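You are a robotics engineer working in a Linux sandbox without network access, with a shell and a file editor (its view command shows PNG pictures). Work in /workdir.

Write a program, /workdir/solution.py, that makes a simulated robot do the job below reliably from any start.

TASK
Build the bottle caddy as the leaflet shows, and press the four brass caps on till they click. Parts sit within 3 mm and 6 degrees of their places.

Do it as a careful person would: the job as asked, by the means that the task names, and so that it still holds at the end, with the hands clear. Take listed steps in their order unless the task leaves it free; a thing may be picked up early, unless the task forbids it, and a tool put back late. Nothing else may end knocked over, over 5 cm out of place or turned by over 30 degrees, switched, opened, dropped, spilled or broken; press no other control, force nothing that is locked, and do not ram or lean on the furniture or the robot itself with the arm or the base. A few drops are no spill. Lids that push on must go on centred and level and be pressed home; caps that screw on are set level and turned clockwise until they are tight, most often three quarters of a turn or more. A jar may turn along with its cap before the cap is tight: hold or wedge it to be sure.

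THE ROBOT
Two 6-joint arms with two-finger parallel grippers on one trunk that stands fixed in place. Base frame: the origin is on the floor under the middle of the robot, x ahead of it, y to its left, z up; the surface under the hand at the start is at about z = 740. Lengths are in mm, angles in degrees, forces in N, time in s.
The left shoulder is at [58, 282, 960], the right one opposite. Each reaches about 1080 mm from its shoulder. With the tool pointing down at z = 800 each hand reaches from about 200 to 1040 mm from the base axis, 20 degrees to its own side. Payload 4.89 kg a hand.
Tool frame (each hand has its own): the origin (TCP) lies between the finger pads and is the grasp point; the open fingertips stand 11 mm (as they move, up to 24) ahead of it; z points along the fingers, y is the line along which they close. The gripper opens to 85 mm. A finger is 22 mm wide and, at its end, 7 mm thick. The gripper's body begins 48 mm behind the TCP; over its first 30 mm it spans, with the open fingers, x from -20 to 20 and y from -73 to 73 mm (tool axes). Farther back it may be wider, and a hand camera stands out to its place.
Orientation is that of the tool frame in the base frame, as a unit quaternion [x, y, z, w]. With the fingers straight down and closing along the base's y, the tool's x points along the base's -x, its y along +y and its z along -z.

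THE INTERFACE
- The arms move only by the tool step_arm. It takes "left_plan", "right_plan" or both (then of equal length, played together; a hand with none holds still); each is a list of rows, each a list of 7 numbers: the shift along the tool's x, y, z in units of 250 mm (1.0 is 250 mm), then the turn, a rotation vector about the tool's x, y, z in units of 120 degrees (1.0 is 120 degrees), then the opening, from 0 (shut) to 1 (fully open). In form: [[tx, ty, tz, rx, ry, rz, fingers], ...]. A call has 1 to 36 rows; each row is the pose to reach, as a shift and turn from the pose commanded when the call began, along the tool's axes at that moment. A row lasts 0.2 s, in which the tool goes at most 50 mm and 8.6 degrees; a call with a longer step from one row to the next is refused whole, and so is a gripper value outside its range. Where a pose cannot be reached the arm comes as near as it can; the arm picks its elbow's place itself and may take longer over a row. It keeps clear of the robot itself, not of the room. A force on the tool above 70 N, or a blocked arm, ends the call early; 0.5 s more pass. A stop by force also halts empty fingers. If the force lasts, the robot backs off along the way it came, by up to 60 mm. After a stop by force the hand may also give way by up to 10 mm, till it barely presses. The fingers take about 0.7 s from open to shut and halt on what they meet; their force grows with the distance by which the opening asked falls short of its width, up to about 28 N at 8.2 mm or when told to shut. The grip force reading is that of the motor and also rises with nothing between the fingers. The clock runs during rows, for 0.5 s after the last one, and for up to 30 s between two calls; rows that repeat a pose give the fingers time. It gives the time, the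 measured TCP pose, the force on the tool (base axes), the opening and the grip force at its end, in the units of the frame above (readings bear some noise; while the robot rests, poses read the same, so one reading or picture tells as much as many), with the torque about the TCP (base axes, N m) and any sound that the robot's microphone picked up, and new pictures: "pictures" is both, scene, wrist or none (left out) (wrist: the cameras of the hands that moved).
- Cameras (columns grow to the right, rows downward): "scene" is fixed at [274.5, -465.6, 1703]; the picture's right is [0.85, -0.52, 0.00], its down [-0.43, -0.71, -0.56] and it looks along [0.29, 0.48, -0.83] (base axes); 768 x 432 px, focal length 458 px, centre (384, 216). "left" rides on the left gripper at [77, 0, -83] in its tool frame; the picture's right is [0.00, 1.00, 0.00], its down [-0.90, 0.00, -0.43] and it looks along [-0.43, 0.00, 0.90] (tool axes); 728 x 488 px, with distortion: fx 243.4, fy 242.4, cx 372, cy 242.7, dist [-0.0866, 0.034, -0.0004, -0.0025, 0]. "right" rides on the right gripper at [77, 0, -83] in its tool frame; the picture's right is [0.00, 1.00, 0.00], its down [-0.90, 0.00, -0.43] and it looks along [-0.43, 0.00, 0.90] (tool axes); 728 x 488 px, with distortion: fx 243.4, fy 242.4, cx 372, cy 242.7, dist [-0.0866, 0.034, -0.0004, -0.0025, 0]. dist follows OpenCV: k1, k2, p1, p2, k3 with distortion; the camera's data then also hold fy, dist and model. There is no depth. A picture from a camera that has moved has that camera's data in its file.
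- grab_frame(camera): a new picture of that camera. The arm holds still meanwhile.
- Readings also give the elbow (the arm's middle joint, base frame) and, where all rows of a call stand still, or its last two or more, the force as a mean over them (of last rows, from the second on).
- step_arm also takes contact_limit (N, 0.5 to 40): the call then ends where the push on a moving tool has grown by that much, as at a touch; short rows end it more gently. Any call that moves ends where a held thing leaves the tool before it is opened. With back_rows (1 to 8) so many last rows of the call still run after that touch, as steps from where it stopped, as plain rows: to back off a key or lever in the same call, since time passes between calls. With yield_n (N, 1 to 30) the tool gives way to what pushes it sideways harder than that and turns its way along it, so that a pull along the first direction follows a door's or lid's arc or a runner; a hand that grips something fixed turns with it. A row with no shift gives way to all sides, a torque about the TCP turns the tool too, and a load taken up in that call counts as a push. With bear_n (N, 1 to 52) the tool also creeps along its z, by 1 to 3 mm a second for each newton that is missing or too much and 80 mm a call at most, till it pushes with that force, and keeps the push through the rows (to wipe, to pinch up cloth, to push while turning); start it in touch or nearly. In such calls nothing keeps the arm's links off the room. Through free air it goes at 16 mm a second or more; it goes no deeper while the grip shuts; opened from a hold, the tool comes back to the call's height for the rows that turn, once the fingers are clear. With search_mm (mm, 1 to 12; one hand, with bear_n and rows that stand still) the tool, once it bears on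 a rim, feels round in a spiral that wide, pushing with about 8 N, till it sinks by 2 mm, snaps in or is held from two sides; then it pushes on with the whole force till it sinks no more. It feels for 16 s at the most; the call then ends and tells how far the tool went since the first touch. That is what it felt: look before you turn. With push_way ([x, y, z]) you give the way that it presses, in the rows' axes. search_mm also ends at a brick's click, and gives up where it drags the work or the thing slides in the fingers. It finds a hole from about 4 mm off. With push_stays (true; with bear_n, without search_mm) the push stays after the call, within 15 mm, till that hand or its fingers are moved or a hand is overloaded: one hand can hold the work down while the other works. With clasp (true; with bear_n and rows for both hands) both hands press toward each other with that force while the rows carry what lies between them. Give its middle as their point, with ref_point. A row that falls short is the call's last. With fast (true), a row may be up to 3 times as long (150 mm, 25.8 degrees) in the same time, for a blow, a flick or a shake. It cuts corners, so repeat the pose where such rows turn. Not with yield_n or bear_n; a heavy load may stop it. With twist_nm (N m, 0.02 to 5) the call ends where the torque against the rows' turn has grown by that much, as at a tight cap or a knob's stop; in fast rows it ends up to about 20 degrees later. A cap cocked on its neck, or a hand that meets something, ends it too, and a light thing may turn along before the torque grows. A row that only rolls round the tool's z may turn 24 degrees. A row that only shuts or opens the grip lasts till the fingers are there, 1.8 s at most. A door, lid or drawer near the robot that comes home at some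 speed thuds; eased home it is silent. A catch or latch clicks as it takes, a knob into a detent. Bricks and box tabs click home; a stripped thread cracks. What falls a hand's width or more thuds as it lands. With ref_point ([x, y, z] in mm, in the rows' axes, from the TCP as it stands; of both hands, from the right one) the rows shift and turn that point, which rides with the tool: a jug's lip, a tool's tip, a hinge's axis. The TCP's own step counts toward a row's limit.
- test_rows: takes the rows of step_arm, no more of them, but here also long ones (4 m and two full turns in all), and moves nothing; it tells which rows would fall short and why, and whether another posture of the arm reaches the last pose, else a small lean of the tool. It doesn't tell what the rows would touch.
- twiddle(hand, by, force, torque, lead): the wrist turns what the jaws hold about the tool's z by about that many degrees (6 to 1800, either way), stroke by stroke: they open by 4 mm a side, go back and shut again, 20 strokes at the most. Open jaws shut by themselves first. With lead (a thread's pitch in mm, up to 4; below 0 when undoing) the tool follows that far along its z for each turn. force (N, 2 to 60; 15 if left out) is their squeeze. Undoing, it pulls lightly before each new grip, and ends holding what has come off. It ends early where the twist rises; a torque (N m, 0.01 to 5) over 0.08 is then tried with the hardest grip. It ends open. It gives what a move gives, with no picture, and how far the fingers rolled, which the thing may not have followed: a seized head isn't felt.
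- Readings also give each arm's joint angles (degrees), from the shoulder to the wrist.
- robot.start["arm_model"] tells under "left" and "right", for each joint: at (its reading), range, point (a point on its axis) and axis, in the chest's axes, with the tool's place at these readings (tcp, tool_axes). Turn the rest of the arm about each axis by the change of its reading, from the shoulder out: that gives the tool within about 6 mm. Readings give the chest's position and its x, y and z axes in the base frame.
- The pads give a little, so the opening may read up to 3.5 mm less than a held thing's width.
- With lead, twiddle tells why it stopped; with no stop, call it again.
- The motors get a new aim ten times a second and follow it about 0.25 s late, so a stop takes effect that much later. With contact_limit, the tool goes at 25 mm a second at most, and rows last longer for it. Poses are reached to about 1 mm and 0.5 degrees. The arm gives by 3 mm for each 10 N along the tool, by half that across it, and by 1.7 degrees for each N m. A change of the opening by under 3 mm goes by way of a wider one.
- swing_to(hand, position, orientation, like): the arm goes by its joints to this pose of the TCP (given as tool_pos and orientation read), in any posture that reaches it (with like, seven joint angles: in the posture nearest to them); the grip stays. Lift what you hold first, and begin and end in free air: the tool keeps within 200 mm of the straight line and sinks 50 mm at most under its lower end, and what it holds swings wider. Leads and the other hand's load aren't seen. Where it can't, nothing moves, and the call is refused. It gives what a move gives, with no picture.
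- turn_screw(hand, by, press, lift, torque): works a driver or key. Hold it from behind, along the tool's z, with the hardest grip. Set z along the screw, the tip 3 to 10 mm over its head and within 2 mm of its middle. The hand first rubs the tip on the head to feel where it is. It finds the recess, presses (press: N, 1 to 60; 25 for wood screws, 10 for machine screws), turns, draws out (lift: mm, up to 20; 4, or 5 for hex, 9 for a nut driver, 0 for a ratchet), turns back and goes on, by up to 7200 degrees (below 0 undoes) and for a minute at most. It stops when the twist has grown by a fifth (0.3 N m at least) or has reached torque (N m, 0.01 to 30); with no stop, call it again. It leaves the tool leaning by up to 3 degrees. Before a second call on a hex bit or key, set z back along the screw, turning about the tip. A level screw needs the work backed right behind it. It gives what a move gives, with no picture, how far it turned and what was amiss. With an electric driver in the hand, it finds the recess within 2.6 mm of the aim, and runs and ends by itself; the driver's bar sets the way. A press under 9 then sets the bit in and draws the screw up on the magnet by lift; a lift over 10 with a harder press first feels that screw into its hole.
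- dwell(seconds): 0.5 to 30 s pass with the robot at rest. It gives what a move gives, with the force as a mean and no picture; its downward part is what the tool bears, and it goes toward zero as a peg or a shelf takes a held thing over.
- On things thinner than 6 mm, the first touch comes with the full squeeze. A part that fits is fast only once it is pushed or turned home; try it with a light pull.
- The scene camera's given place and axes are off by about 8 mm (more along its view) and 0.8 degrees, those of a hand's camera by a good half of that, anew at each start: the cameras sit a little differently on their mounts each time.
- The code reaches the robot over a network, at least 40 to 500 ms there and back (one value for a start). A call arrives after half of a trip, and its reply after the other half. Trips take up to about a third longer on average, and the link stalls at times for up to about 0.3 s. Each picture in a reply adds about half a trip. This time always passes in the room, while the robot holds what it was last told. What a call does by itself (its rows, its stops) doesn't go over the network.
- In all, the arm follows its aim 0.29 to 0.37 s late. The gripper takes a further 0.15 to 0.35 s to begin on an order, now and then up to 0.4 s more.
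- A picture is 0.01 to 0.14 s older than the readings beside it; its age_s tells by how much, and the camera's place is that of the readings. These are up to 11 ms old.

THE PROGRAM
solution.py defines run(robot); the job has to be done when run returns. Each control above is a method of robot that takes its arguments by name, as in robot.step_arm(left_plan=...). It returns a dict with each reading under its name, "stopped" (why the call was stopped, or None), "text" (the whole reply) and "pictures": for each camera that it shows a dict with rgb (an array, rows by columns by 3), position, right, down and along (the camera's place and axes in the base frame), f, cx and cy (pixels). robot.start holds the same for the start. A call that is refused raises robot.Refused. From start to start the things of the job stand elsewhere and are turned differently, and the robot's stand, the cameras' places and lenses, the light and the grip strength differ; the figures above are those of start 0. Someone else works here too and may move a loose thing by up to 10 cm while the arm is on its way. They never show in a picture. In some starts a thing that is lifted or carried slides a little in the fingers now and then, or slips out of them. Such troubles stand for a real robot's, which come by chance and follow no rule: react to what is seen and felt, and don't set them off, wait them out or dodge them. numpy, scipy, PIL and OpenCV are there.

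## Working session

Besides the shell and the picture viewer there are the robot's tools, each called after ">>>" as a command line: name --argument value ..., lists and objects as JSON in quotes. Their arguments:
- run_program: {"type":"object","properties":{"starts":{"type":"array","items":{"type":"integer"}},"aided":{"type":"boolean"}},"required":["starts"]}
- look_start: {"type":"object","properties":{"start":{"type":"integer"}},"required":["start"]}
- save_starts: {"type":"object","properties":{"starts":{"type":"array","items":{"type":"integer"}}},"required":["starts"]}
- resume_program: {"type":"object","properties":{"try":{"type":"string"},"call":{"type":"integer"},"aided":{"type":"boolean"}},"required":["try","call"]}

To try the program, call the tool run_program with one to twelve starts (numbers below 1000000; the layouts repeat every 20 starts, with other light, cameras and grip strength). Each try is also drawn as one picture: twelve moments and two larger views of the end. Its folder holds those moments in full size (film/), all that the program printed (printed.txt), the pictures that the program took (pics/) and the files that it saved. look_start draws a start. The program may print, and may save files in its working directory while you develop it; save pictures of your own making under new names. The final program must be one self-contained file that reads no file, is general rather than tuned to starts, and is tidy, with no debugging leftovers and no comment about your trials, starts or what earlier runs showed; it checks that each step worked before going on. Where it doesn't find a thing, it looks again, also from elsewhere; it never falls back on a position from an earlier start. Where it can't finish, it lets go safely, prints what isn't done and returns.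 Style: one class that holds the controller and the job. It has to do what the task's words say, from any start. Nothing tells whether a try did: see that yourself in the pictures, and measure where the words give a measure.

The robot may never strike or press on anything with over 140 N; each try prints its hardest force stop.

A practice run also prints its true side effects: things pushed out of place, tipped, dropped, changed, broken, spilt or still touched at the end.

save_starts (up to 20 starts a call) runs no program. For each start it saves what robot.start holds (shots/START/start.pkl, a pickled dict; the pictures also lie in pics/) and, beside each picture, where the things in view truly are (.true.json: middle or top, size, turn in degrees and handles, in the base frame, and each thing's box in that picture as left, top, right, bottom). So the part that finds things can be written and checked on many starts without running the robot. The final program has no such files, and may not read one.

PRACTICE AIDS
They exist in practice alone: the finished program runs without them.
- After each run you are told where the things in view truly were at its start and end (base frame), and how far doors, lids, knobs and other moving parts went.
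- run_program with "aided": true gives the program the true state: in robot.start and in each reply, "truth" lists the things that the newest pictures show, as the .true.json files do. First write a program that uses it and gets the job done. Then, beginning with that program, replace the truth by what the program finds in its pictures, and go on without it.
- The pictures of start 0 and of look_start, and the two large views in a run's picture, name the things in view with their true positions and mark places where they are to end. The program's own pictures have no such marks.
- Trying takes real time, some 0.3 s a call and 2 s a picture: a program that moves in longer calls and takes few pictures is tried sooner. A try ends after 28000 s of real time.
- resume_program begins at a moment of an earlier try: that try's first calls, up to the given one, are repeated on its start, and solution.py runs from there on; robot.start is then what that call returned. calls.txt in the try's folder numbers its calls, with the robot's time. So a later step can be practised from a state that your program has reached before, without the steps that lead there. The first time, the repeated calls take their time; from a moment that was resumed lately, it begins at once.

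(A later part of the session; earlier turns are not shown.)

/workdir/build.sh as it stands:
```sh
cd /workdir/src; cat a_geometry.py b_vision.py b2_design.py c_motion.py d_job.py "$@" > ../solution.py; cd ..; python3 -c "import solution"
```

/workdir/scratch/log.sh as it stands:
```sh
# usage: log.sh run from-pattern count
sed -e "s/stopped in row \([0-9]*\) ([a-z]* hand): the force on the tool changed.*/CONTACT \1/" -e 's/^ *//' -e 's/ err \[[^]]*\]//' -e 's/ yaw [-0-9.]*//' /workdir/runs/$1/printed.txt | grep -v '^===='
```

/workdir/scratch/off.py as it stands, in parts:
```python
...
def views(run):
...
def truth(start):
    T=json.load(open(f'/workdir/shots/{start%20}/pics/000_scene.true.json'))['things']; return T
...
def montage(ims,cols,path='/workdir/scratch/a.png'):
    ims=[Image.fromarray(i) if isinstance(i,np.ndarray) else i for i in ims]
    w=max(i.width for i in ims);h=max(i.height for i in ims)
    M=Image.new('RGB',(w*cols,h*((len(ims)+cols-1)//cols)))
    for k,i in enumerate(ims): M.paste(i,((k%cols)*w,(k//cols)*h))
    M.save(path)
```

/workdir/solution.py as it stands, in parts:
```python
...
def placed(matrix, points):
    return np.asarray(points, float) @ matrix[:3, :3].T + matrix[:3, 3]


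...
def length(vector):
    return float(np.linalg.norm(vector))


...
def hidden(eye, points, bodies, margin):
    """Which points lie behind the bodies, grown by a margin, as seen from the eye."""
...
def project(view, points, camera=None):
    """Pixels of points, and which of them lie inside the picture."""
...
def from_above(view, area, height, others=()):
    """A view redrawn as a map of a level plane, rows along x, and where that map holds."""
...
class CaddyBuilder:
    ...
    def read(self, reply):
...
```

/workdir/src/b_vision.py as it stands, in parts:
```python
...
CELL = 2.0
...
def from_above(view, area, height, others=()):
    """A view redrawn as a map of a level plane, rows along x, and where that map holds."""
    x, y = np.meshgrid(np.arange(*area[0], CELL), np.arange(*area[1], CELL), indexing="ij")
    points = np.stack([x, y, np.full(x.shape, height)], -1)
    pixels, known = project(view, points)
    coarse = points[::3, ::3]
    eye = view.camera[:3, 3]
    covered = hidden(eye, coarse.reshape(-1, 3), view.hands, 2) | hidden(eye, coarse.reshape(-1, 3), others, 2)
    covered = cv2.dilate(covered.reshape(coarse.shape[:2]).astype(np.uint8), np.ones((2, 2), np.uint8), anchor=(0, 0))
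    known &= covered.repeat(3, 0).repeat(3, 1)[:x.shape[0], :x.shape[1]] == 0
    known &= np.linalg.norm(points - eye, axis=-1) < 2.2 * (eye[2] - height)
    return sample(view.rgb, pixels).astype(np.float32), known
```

View /workdir/runs/007_start2/film.png

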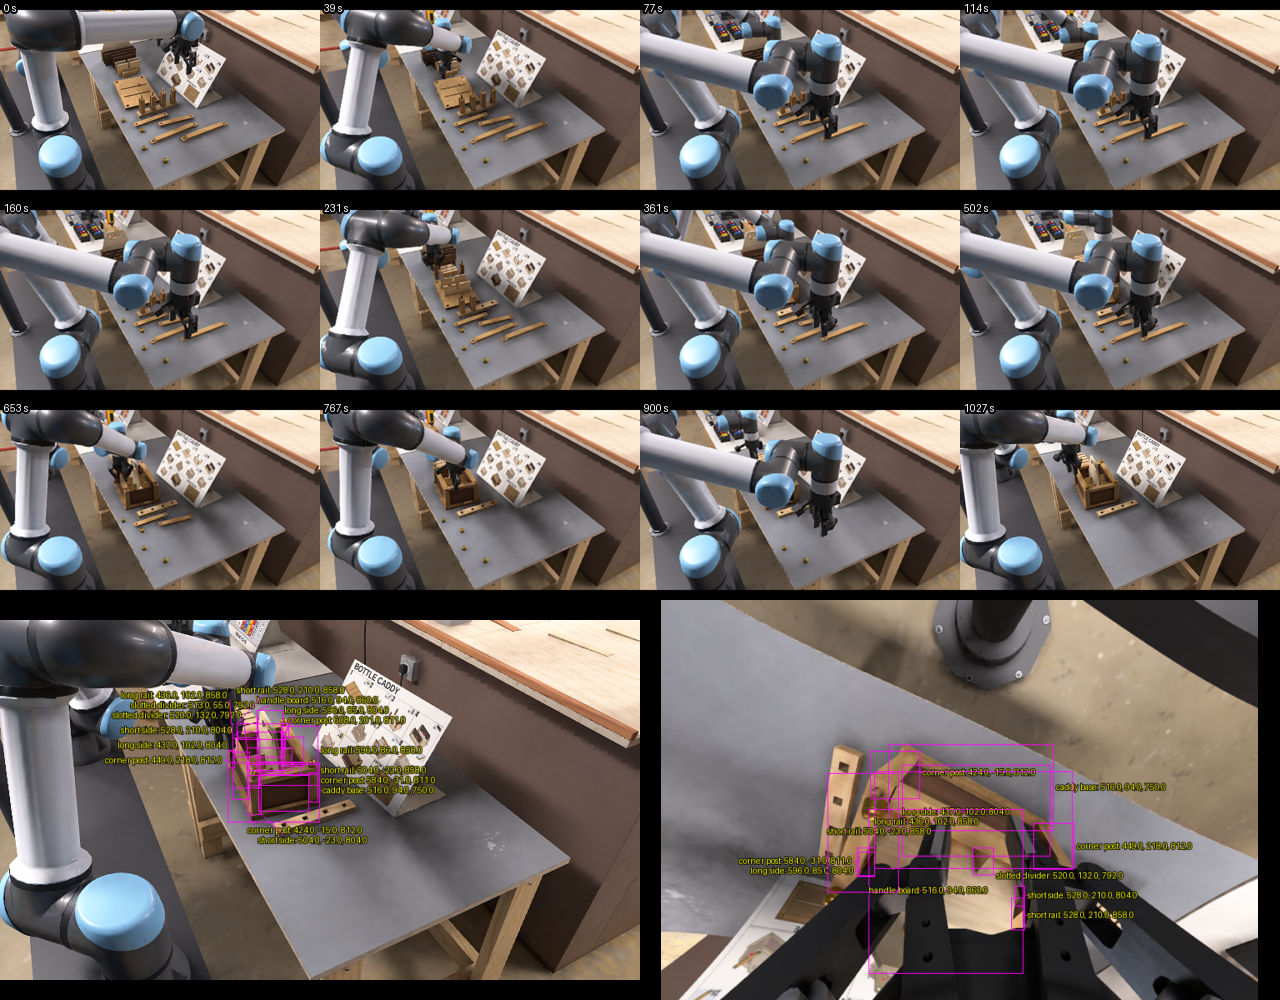

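```bash
cd /workdir/scratch && sh log.sh 007_start2 | sed -n '/view 14 left/,$p' | grep -v '^view\|^truth' | awk '/rel \[/||/measure (cap|base|post)/||/INSTALL/' | sed -e 's/\[[0-9. -]*\] d \[[0-9. -]*\]//' -e 's/ T \[[^]]*\]//' | cut -c1-200 | head -64; ls -la --time-style=full-iso ../runs/ | tail -6
```

```text
measure base 0 d [-0.22 0.32 0.00 -0.00 -0.00 -0.14] n 96 sup 0.17 
measure post 3 d [0.01 -0.07 0.00 0.03 -0.05 0.33] n 62 sup 0.81 vs seat [-0.01 -1.22 0.14 -0.18 0.18 -0.07]
l 829.6 2  F [0.8 -0.7 -0.2] w 19.3 rel [0.42 0.92 10.75 0.18 -0.14 0.16]   
l 830.7 2  F [0.0 0.3 -0.3] w 19.3 rel [0.63 -0.05 11.65 0.18 -0.14 0.16]   
l 832.1 3  F [0.1 0.1 -0.6] w 19.3 rel [0.63 -0.05 11.65 0.18 -0.14 0.16]   
l 834.2 7  F [1.1 0.3 0.0] w 19.3 rel [-0.31 -0.62 4.35 0.18 -0.14 0.16]   {'contact_limit': 4}
l 835.4 2  F [0.0 0.6 -0.1] w 19.3 rel [-0.21 -0.42 3.25 0.18 -0.14 0.16]   {'contact_limit': 4}
l 837.0 8  F [0.6 0.5 -1.1] w 19.3 rel [0.24 -1.27 1.05 0.34 -0.18 0.16] CONTACT {'heard': 'snap'} {'contact_limit': 4}
l 840.8 15  F [-0.1 0.6 2.8] w 19.3 rel [-0.10 -1.15 1.05 0.34 -0.18 0.16]   
l 842.7 6  F [-0.9 0.9 8.8] w 19.3 rel [0.16 -1.51 0.85 0.24 -0.24 0.16]   {'bear_n': 10}
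l 844.7 6  F [-1.2 1.0 12.1] w 19.3 rel [0.45 -1.99 -1.45 0.09 -0.21 0.28]   {'bear_n': 15}
l 846.6 6  F [-1.9 1.9 19.0] w 19.3 rel [0.29 -2.11 -1.55 0.09 -0.21 0.28]   {'bear_n': 20}
l 848.6 6  F [-2.7 2.1 24.1] w 19.3 rel [0.44 -1.99 -1.65 -0.04 -0.02 0.28]   {'bear_n': 25}
l 850.5 6  F [-3.1 3.1 29.0] w 19.3 rel [0.33 -2.01 -1.75 -0.14 -0.08 0.28]   {'bear_n': 30}
l 852.5 6  F [-4.4 3.7 38.1] w 19.3 rel [0.51 -2.25 -1.85 -0.14 -0.08 0.16]   {'bear_n': 40}
l 854.4 6  F [-5.7 5.4 48.5] w 19.3 rel [0.78 -2.54 -1.85 -0.20 0.02 0.16]   {'bear_n': 50}
measure base 0 d [1.23 -0.91 -0.00 0.00 0.00 0.56] n 185 sup 0.75 
measure cap 21 d [-2.79 0.05 0.66 -0.01 0.20 -0.00] n 33 sup 0.67 vs seat [-0.94 -1.83 -1.19 -0.20 0.22 0.16]
== INSTALL cap [117 80 106] t 860.5
measure cap 20 d [2.84 -7.12 0.12 -0.00 0.00 0.00] n 57 sup 0.98 
measure cap 20 d [0.11 -0.11 0.09 0.00 0.00 -0.00] n 121 sup 0.95 
l 876.4 4  F [-0.7 -0.3 -0.4] w 19.6 rel [-440.32 -94.29 -90.22 -0.00 0.02 -53.79]   
l 881.6 22  F [-0.2 0.7 -0.3] w 19.6 rel [-19.92 177.14 80.18 0.16 -0.29 0.40]   
measure base 0 d [0.33 -0.25 -0.00 -0.00 -0.00 0.80] n 106 sup 0.57 
measure post 4 d [0.02 0.56 0.00 0.46 0.27 0.07] n 72 sup 0.40 vs seat [-1.23 -0.54 -0.66 0.68 -0.18 -0.09]
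l 883.9 6  F [0.7 0.7 -0.3] w 19.6 rel [-81.91 141.52 24.78 0.29 -0.07 1.31]   
measure base 0 d [-0.95 -0.71 0.00 0.00 0.00 -0.96] n 359 sup 0.67 
measure post 4 d [0.29 0.24 -0.00 -0.04 -0.11 -0.05] n 101 sup 0.71 vs seat [-0.96 -0.86 -0.66 0.18 -0.56 -0.21]
l 885.5 2  F [0.5 0.4 -0.1] w 19.6 rel [-0.19 0.59 13.68 0.29 -0.07 -0.11]   
l 886.8 3  F [0.0 -0.1 -0.4] w 19.6 rel [-0.13 0.51 13.48 0.29 -0.07 -0.11]   
l 889.4 9  F [-0.9 -0.4 -0.6] w 19.6 rel [0.26 -0.19 4.18 0.29 -0.07 -0.11]   {'contact_limit': 4}
l 890.5 2  F [-1.3 -0.4 2.5] w 19.6 rel [0.31 -0.10 2.98 0.19 -0.13 -0.11]   {'contact_limit': 4}
l 892.0 7  F [-0.3 -1.0 1.0] w 19.6 rel [0.00 -0.19 2.18 0.19 -0.13 -0.11] CONTACT {'heard': 'snap'} {'contact_limit': 4}
l 895.8 15  F [-0.6 -0.5 5.3] w 19.6 rel [0.11 -0.18 2.08 0.10 -0.19 -0.11]   
l 899.5 15  F [0.9 -0.9 4.9] w 19.6 rel [-0.48 0.38 1.98 0.03 -0.10 -0.11]   
l 901.5 6  F [0.8 -1.2 9.1] w 19.6 rel [-0.41 0.37 1.99 -0.00 -0.26 -0.11]   {'bear_n': 10}
l 903.4 6  F [0.4 -0.9 11.6] w 19.6 rel [-0.28 0.10 -0.71 -0.06 -0.16 -0.23]   {'bear_n': 15}
l 905.4 6  F [-1.7 -1.2 18.5] w 19.6 rel [-0.05 -0.22 -0.91 -0.19 0.03 -0.23]   {'bear_n': 20}
l 907.3 6  F [-3.2 -0.6 24.3] w 19.6 rel [-0.09 -0.50 -0.91 -0.19 0.03 -0.23]   {'bear_n': 25}
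l 909.3 6  F [-3.4 -0.5 28.5] w 19.6 rel [-0.17 -0.49 -0.91 -0.35 0.06 -0.23]   {'bear_n': 30}
l 911.2 6  F [-4.6 -0.1 38.0] w 19.6 rel [-0.38 -0.71 -1.01 -0.44 0.00 -0.23]   {'bear_n': 40}
l 913.2 6  F [-6.3 0.3 47.7] w 19.6 rel [-0.26 -0.87 -1.11 -0.44 0.00 -0.23]   {'bear_n': 50}
measure base 0 d [0.06 0.25 0.00 -0.00 -0.00 -0.03] n 191 sup 0.66 
measure cap 20 d [0.42 0.27 0.33 -0.01 -0.02 -0.00] n 39 sup 0.77 vs seat [0.56 0.77 -0.78 -0.45 -0.02 -0.24]
== INSTALL cap [-117 -80 106] t 918.7
measure cap 19 d [3.26 -6.96 0.11 -0.00 0.00 -0.00] n 50 sup 0.98 
measure cap 19 d [0.16 0.13 0.06 0.00 0.00 -0.00] n 104 sup 0.98 
l 932.4 4  F [-0.6 -0.5 0.1] w 19.7 rel [-466.52 -260.29 -89.25 -0.01 0.15 -53.83]   
l 935.2 10  F [0.4 0.1 -0.8] w 19.7 rel [-185.42 -295.04 81.85 -0.10 0.33 0.00]   
measure base 0 d [-0.12 0.20 -0.00 0.00 0.00 0.12] n 146 sup 0.70 
measure post 2 d [0.23 -0.04 0.00 -0.13 -0.01 0.21] n 58 sup 0.47 vs seat [-0.90 0.43 0.39 0.11 -0.26 -0.27]
l 937.5 6  F [0.5 -1.1 -0.6] w 19.7 rel [-124.73 -258.62 26.15 -0.10 0.33 -0.11]   
measure base 0 d [0.00 0.02 -0.00 0.00 0.00 0.00] n 187 sup 0.57 
measure post 2 d [0.27 -0.09 0.00 -0.06 0.00 0.15] n 62 sup 0.52 vs seat [-0.86 0.38 0.39 0.17 -0.25 -0.33]
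l 938.9 2  F [0.5 0.5 -0.8] w 19.7 rel [0.17 -1.62 15.05 -0.10 0.33 -0.21]   
l 940.1 2  F [-0.6 0.6 -0.6] w 19.7 rel [-0.00 -0.88 13.95 -0.10 0.33 -0.21]   
l 941.4 3  F [0.1 0.1 -0.1] w 19.7 rel [-0.00 -0.88 13.95 -0.10 0.33 -0.21]   
l 944.0 9  F [0.5 0.6 0.5] w 19.7 rel [0.25 -0.21 4.25 -0.10 0.33 -0.21]   {'contact_limit': 4}
l 945.1 2  F [1.4 2.4 -0.7] w 19.7 rel [-0.62 -0.10 3.55 -0.04 0.24 -0.21]   {'contact_limit': 4}
l 946.9 8  F [0.9 1.2 -0.7] w 19.7 rel [0.07 -0.21 1.25 -0.04 0.24 -0.21] CONTACT {'heard': 'snap'} {'contact_limit': 4}
l 950.6 15  F [0.2 1.4 3.3] w 19.7 rel [0.05 -0.35 1.25 -0.04 0.24 -0.21]   
l 952.6 6  F [-0.4 2.4 8.7] w 19.7 rel [0.07 -0.90 1.05 -0.13 0.17 -0.21]   {'bear_n': 10}
l 954.5 6  F [-0.2 2.5 11.9] w 19.7 rel [-0.31 -1.05 -1.95 -0.13 0.17 -0.21]  {'heard': 'pop'} {'bear_n': 15}
l 956.5 6  F [-1.2 2.1 18.1] w 19.7 rel [0.13 -1.49 -2.65 -0.32 0.05 -0.21]   {'bear_n': 20}
drwxr-xr-x  4 agent agent 4096 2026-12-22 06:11:07.208147559 +0000 005_start4
drwxr-xr-x  4 agent agent 4096 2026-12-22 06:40:00.740210918 +0000 006_start0
drwxr-xr-x  4 agent agent 4096 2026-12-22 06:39:00.820208728 +0000 006_start15
drwxr-xr-x  4 agent agent 4096 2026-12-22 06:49:00.168230633 +0000 006_start2
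drwxr-xr-x  4 agent agent 4096 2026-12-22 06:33:00.504195558 +0000 006_start4
drwxr-xr-x  4 agent agent 4096 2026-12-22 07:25:12.520310031 +0000 007_start2
```

```bash
cd /workdir/scratch && for r in 006_start0 006_start2 006_start15 006_start4 007_start2; do sh log.sh $r | grep heard | sed -e 's/\[[0-9. -]*\] d \[[0-9. -]*\]//' -e 's/ T \[[^]]*\]//' | cut -c1-150; done; sh log.sh 007_start2 | sed -n '/^l 956.5/,$p' | grep -v '^view\|^truth' | awk '/rel \[/||/measure (cap)/||/INSTALL/' | sed -e 's/\[[0-9. -]*\] d \[[0-9. -]*\]//' -e 's/ T \[[^]]*\]//' | cut -c1-200 | head -30; cat > t9.py <<'EOF'
from off import *
import solution as S
V=views('007_start2')
ims=[]
for v in V:
    for kind,p,g,seat in v.things:
        if kind=='cap' and seat is not None:
            px,ok=S.project(v,S.placed(p,[(0,0,5)]))
            d=S.length(v.camera[:3,3]-p[:3,3])
            if ok[0] and d<260 and not S.hidden(v.camera[:3,3],S.placed(p,[(0,0,9)]),v.fingers,3)[0]:
                x,y=px[0].astype(int); ims.append(Image.fromarray(v.rgb).crop((x-32,y-32,x+32,y+32)).resize((256,256),Image.BICUBIC)); ImageDraw.Draw(ims[-1]).text((3,3),str(v.index))
montage(ims[:10],5)
EOF
python3 t9.py
```

```text
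l 837.0 8  F [0.6 0.5 -1.1] w 19.3 rel [0.24 -1.27 1.05 0.34 -0.18 0.16] CONTACT {'heard': 'snap'} {'contact_limit': 4}
l 892.0 7  F [-0.3 -1.0 1.0] w 19.6 rel [0.00 -0.19 2.18 0.19 -0.13 -0.11] CONTACT {'heard': 'snap'} {'contact_limit': 4}
l 946.9 8  F [0.9 1.2 -0.7] w 19.7 rel [0.07 -0.21 1.25 -0.04 0.24 -0.21] CONTACT {'heard': 'snap'} {'contact_limit': 4}
l 954.5 6  F [-0.2 2.5 11.9] w 19.7 rel [-0.31 -1.05 -1.95 -0.13 0.17 -0.21]  {'heard': 'pop'} {'bear_n': 15}
l 966.9 2  F [-0.1 0.2 0.1] w 36.8   {'heard': 'snap'} 
l 956.5 6  F [-1.2 2.1 18.1] w 19.7 rel [0.13 -1.49 -2.65 -0.32 0.05 -0.21]   {'bear_n': 20}
l 958.4 6  F [-1.5 2.7 23.4] w 19.7 rel [0.23 -1.54 -2.75 -0.26 -0.05 -0.21]   {'bear_n': 25}
l 960.4 6  F [-2.5 3.7 29.3] w 19.7 rel [0.28 -1.69 -2.85 -0.10 -0.08 -0.21]   {'bear_n': 30}
l 962.3 6  F [-3.8 4.6 38.0] w 19.7 rel [0.36 -1.88 -2.95 -0.04 -0.18 -0.09]   {'bear_n': 40}
l 964.3 6  F [-5.5 5.6 47.8] w 19.7 rel [0.31 -1.98 -3.05 -0.14 -0.24 -0.09]   {'bear_n': 50}
measure cap 19 d [-0.14 -1.05 1.18 -0.08 0.02 0.00] n 33 sup 0.88 vs seat [-0.84 -3.08 -1.87 -0.22 -0.22 -0.09]
== INSTALL cap [-117 80 106] t 970.9
measure cap 22 d [-2.77 -3.88 -0.00 -0.00 0.00 0.00] n 52 sup 0.22 
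measure cap 22 d [-6.85 -6.31 -0.02 -0.00 0.00 -0.00] n 109 sup 0.24 
r 989.7 4  F [0.5 -0.7 -0.5] w 20.2 rel [-388.57 -95.52 -91.31 -0.25 0.39 -53.93]   
r 992.7 11  F [0.0 -0.6 0.1] w 20.2 rel [-112.13 79.79 77.09 -0.11 0.26 0.22]   
r 995.0 6  F [-0.3 -0.7 -0.1] w 20.2 rel [-78.69 138.55 22.29 0.04 0.43 0.22]   
r 996.5 2  F [0.0 -0.3 -0.5] w 20.2 rel [0.50 -0.52 12.39 0.04 0.43 0.09]   
r 997.6 2  F [-0.1 -0.2 -0.9] w 20.2 rel [-0.79 0.40 12.09 0.04 0.43 0.09]   
r 999.0 3  F [0.1 -0.1 -0.4] w 20.2 rel [-0.87 0.34 12.09 0.04 0.43 0.09]   
r 1000.5 7  F [-0.1 -0.2 0.5] w 20.2 rel [-0.56 0.44 10.69 0.04 0.43 0.09] CONTACT  {'contact_limit': 4}
r 1004.2 15  F [-0.1 -0.6 4.6] w 20.2 rel [-0.16 0.41 10.59 -0.03 0.34 0.09]   
r 1008.0 15  F [-0.2 0.8 4.2] w 20.2 rel [-0.50 -0.56 10.39 0.05 0.26 0.21]   
r 1009.9 6  F [1.1 1.2 4.9] w 19.7 rel [0.25 -0.21 5.49 -0.03 0.18 0.21]   {'bear_n': 10}
r 1011.9 6  F [2.3 1.6 11.0] w 19.7 rel [0.88 -0.93 2.58 -0.17 -0.15 0.21]   {'bear_n': 15}
r 1013.8 6  F [1.9 1.1 14.2] w 19.7 rel [0.12 -1.24 -3.42 -0.17 -0.15 0.09]   {'bear_n': 20}
r 1015.8 6  F [1.2 -3.2 22.6] w 19.3 rel [0.55 -1.67 -4.12 -0.17 -0.15 0.09]   {'bear_n': 25}
r 1017.7 6  F [-0.2 -3.5 29.3] w 19.3 rel [0.67 -1.56 -4.12 -0.09 -0.23 0.09]   {'bear_n': 30}
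r 1019.7 6  F [-2.1 -3.0 38.4] w 19.3 rel [0.69 -1.66 -4.22 -0.00 -0.31 0.10]   {'bear_n': 40}
r 1021.6 6  F [-4.1 -4.1 48.2] w 19.3 rel [0.73 -1.70 -4.22 -0.08 -0.39 0.09]   {'bear_n': 50}
measure cap 22 d [1.13 -1.43 1.28 -0.11 -0.09 0.00] n 39 sup 0.41 vs seat [2.00 -3.00 -2.93 -0.19 -0.48 0.10]
```

View /workdir/scratch/a.png

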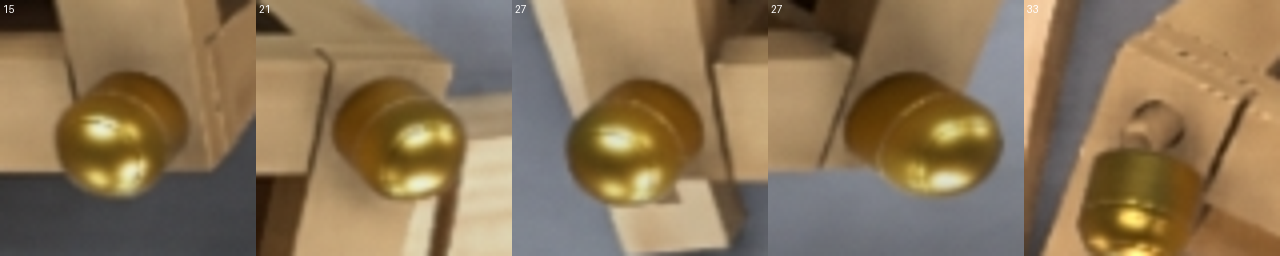

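```bash
cd /workdir/scratch && cat > t10.py <<'EOF'
from off import *
import solution as S,time
ims=[]
area=((230,950),(-620,700))
for run in ('006_start2','006_start15'):
    V=[v for v in views(run) if v.tag=='survey']
    wb={}
    for h in S.HANDS:
        px=np.concatenate([m[k] for m,k in (S.from_above(v,((350,750),(-450,450)),740) for v in V if v.hand==h)])
        wb[h]=np.median(px,0); wb[h]/=wb[h].mean(); print(wb[h])
    for z in (750,820,900):
        W=[];G=[]
        for v in V:
            m,k=S.from_above(v,area,z); m=m/wb[v.hand]
            W.append(np.where(k,(m[...,0]-m[...,2])/(m.sum(2)+30),9)); G.append(np.where(k,(m[...,1]-m[...,2])/(m.sum(2)+30),9))
        w=np.min(W,0); w[w>5]=-0.1
        ims.append(cv2.applyColorMap(np.clip((w+0.1)*450,0,255).astype(np.uint8),cv2.COLORMAP_TURBO)[...,::-1].copy())
montage([ims[i] for i in (0,3,1,4,2,5)],2)
EOF
python3 t10.py
```

```text
[1.05 1.02 0.93]
[1.07 1.03 0.9 ]
[1.03 1.02 0.96]
[1.01 1.   1.  ]
```

View /workdir/scratch/a.png

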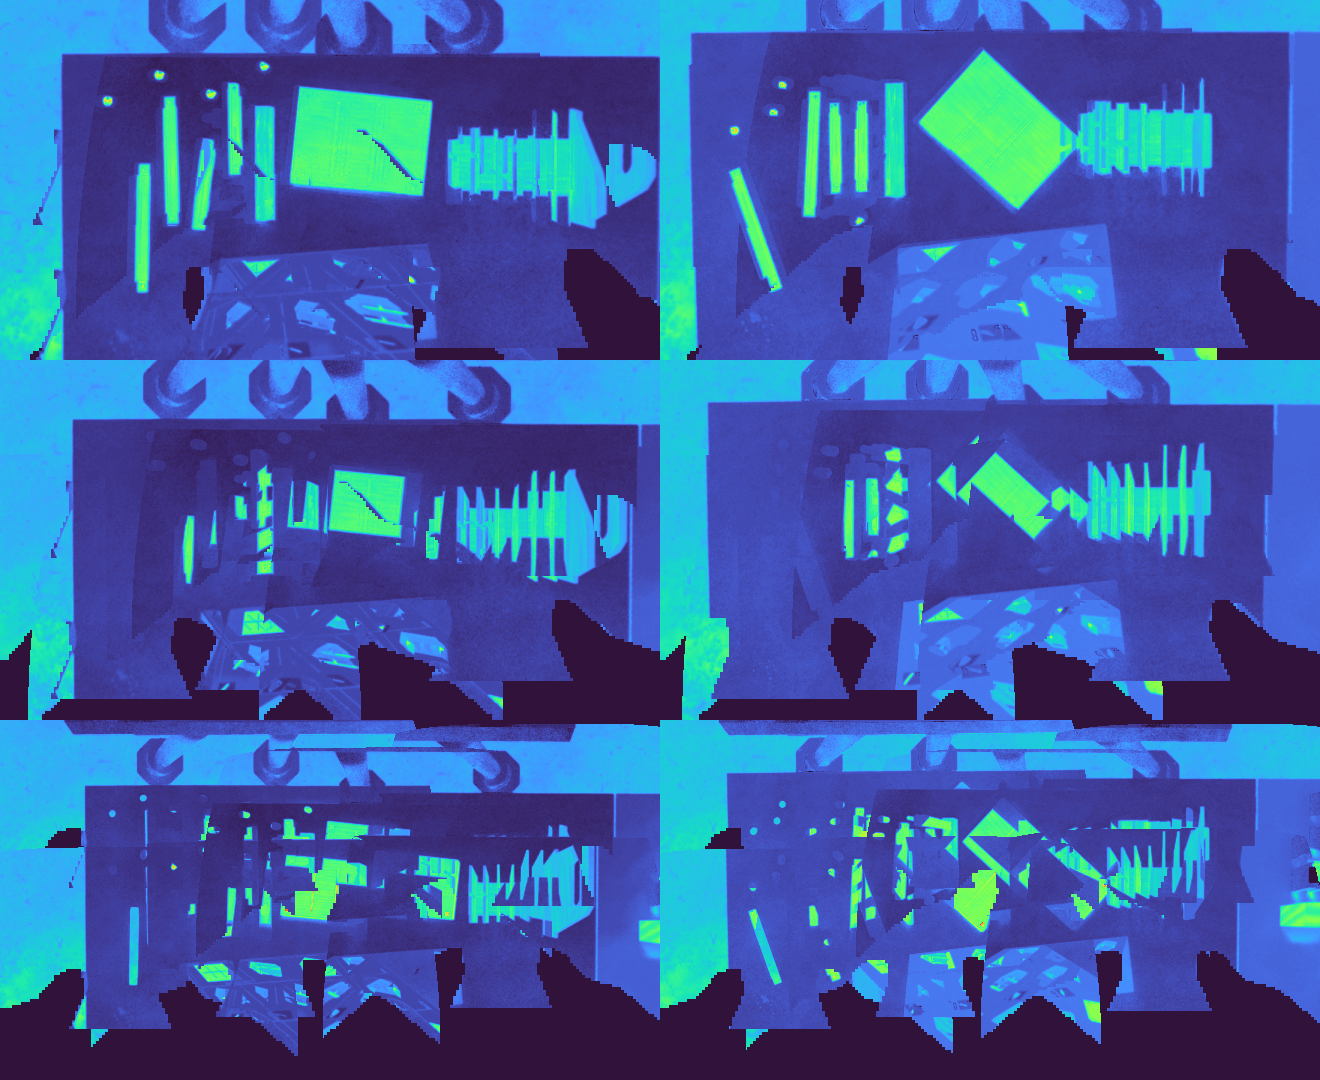

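```bash
cd /workdir && python3 - <<'EOF'
s=open('src/b_vision.py').read()
s=s.replace("hidden(eye, coarse.reshape(-1, 3), view.hands, 2) | hidden(eye, coarse.reshape(-1, 3), others, 2)","hidden(eye, coarse.reshape(-1, 3), view.hands, 4) | hidden(eye, coarse.reshape(-1, 3), others, 2)")
s+='''

def tint_map(views, area, height, others=(), channel=0):
    """How much redder (channel 0) or greener (1) than blue each spot of a level plane is, in the view that
    shows it least so: the table is grey, and what stands on that spot looks tinted from everywhere."""
    layers = []
    for view in views:
        colours, known = from_above(view, area, height, others)
        layers.append(np.where(known, (colours[..., channel] - colours[..., 2]) / (colours.sum(2) + 30), np.inf))
    tint = np.min(layers, 0)
    known = np.isfinite(tint)
    grey = np.percentile(tint[known], 30) if known.any() else 0
    return np.where(known, tint - grey, 0).astype(np.float32)


def peaks(scores, count, apart):
    """The cells with the best scores, some way apart."""
    scores, cells = scores.copy(), []
    for _ in range(count):
        cells.append(np.unravel_index(scores.argmax(), scores.shape))
        cv2.circle(scores, (int(cells[-1][1]), int(cells[-1][0])), int(apart / CELL), -1, -1)
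    return cells


def rectangles(tint, area, size, count):
    """The likeliest places and turns of a tinted rectangle with grey all round it."""
    long, wide = (max(1, int(side / CELL / 2)) for side in size)
    rows, columns = tint.shape
    span = int(np.hypot(rows, columns)) + 1
    best, best_yaw = np.full(tint.shape, -1, np.float32), np.zeros(tint.shape)
    for yaw in range(0, 180, 3):
        turn = cv2.getRotationMatrix2D((columns / 2, rows / 2), -yaw, 1)
        turn[:, 2] += ((span - columns) / 2, (span - rows) / 2)
        turned = cv2.warpAffine(np.clip(tint, 0, 0.2), turn, (span, span))

        def patches(half_long, half_wide, *offsets):
            means = cv2.blur(turned, (2 * half_wide + 1, 2 * half_long + 1))
            return [np.roll(means, shift, (0, 1)) for shift in offsets]

        piece, inner = long // 5 + 1, max(1, wide - 2)
        inside = patches(piece, inner, *[(k, 0) for k in np.linspace(piece + 2 - long, long - piece - 2, 5).astype(int)])
        around = patches(long, 2, (0, -wide - 5), (0, wide + 5)) + patches(2, inner, (-long - 5, 0), (long + 5, 0))
        scores = (np.min(inside, 0) + np.mean(inside, 0)) / 2 - np.mean(around, 0)
        scores = cv2.warpAffine(scores, turn, (columns, rows), flags=cv2.WARP_INVERSE_MAP | cv2.INTER_LINEAR)
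        best_yaw[scores > best] = yaw
        best = np.maximum(best, scores)
    return [(area[0][0] + CELL * i, area[1][0] + CELL * j, best_yaw[i, j], best[i, j])
            for i, j in peaks(best, count, 20)]


def discs(tint, area, radius, count):
    """The likeliest places of a tinted disc with grey all round it."""
    distance = CELL * np.hypot(*np.mgrid[-12:13, -12:13])
    inside, around = distance < radius - 2, (distance > radius + 5) & (distance < radius + 12)
    scores = cv2.filter2D(tint, -1, (inside / inside.sum() - around / around.sum()).astype(np.float32))
    return [(area[0][0] + CELL * i, area[1][0] + CELL * j, 0, scores[i, j]) for i, j in peaks(scores, count, 20)]


def white_sheet(views, area, height):
    """The near edge of the largest white patch on the table, as its middle; None if there is none."""
    layers = []
    for view in views:
        colours, known = from_above(view, area, height)
        if known.sum() > 5000:
            layers.append(np.where(known, colours.min(2) / np.median(colours.min(2)[known]), np.nan))
    white = (np.ma.median(np.ma.masked_invalid(layers), 0).filled(0) > 1.35).astype(np.uint8)
    white = cv2.morphologyEx(white, cv2.MORPH_CLOSE, np.ones((9, 9), np.uint8))
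    count, labels, sizes, _ = cv2.connectedComponentsWithStats(cv2.morphologyEx(white, cv2.MORPH_OPEN, np.ones((5, 5), np.uint8)))
    if count < 2 or sizes[1:, 4].max() < 1500:
        return None
    rows, columns = np.nonzero(labels == 1 + sizes[1:, 4].argmax())
    near = columns[rows < rows.min() + 50 / CELL]
    return area[0][0] + CELL * rows.min(), area[1][0] + CELL * (near.min() + near.max()) / 2
'''
open('src/b_vision.py','w').write(s)
EOF
sh build.sh; cd scratch; cat > t11.py <<'EOF'
from off import *
import solution as S,time
area=((230,950),(-620,700))
ims=[]
for run in sys.argv[1:]:
    V=[v for v in views(run) if v.tag=='survey']; st=int(run.split('start')[1]); T=truth(st)
    hb=[t for t in T if 'handle' in t['name']][0]['centre']
    t=time.time(); print(run,'sheet',S.white_sheet(V,((500,1100),(-620,620)),745),hb[0]+245,hb[1]-532)
    m=S.tint_map(V,area,750)
    for name,size,tr in (('base',(267,193),[(*t['centre'][:2],t['yaw']) for t in T if 'base' in t['name']]),('rack',(262,100),[(hb[0],hb[1]-111,90)]),('stand',(230,36),[(hb[0],hb[1]-617,0)]),
        ('long',(258,24),[(*t['centre'][:2],t['yaw']) for t in T if 'long rail' in t['name']]),('short',(184,24),[(*t['centre'][:2],t['yaw']) for t in T if 'short rail' in t['name']])):
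        C=S.rectangles(m,area,size,5); o=''
        for x,y,a,s in C:
            d=min(((x-p,y-q,(a-r+90)%180-90) for p,q,r in tr),key=lambda d:np.hypot(*d[:2]))
            o+=' %.3f%s'%(s,'(%d,%d,%d)'%d if np.hypot(*d[:2])<25 else '')
        print('  ',name,o)
    print('   caps',' '.join('%.3f(%d,%d)'%(s,x,y) for x,y,_,s in S.discs(S.tint_map(V,area,749,(),1),area,10,7)),'%.1fs'%(time.time()-t))
EOF
python3 t11.py 006_start0 006_start2 006_start4 006_start15
```

```text
006_start0 sheet (np.float64(838.0), np.float64(-15.0)) 855.0 -15.0
   base  0.185(-1,-1,1) 0.124(-3,19,1) 0.123(3,-21,1) 0.109(19,1,1) 0.108(-21,-3,1)
   rack  0.137 0.136 0.105 0.103 0.091
   stand  0.153(2,-2,0) 0.134 0.134 0.121 0.120
   long  0.185(-1,1,0) 0.178(-1,3,1) 0.133 0.132 0.117(19,-3,3)
   short  0.181(-5,0,1) 0.144 0.143 0.137 0.134
   caps 0.132(498,-364) 0.126(456,-306) 0.095(476,-142) 0.086(740,-274) 0.085(506,-274) 0.083(750,-230) 0.083(748,-324) 4.7s
006_start2 sheet (np.float64(716.0), np.float64(48.0)) 805.0 -15.0
   base  0.180(0,6,0) 0.123(-20,8,-3) 0.121(20,4,0) 0.110 0.107(-2,-14,0)
   rack  0.133 0.128 0.100 0.099 0.092
   stand  0.147(0,8,0) 0.133 0.131 0.125 0.125
   long  0.181(-5,10,-1) 0.180(-5,11,1) 0.122 0.120 0.116
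   short  0.177(-2,6,-1) 0.160(0,8,1) 0.139 0.136 0.136
   caps 0.184(380,-302) 0.177(430,-406) 0.166(418,-200) 0.143(362,-92) 0.082(670,-274) 0.081(566,-332) 0.080(432,-282) 5.5s
006_start4 sheet (np.float64(692.0), np.float64(30.0)) 705.0 -15.0
   base  0.177(-2,-3,-1) 0.122(4,-23,-1) 0.121(-8,17,-1) 0.114(-22,-9,-1) 0.113(18,3,-1)
   rack  0.128 0.122 0.096 0.091 0.090
   stand  0.160(-2,-4,0) 0.133 0.130 0.130 0.129
   long  0.194(-3,-2,0) 0.192(-2,-2,0) 0.134 0.122(17,-6,3) 0.122(-23,-4,-3)
   short  0.186(-3,-2,1) 0.185(-1,-4,0) 0.147 0.147 0.144
   caps 0.214(634,-132) 0.202(326,24) 0.184(548,-50) 0.129(362,-28) 0.095(278,-290) 0.091(776,-174) 0.089(518,-276) 4.5s
006_start15 sheet (np.float64(678.0), np.float64(152.0)) 755.0 -65.0
   base  0.180(0,-1,1) 0.126(16,-15,1) 0.114(-20,1,10) 0.108(-10,-19,1) 0.103(-2,19,-11)
   rack  0.140 0.127 0.104 0.097 0.094(-2,-6,0)
   stand  0.147(2,-2,0) 0.129 0.121 0.113 0.113
   long  0.189(5,2,-1) 0.186(0,-1,0) 0.137 0.120 0.118
   short  0.184(5,-2,1) 0.180(5,0,0) 0.147 0.146 0.143
   caps 0.201(672,-224) 0.183(490,-472) 0.154(400,-376) 0.139(454,-394) 0.111(750,246) 0.087(444,-216) 0.087(800,-392) 4.5s
```

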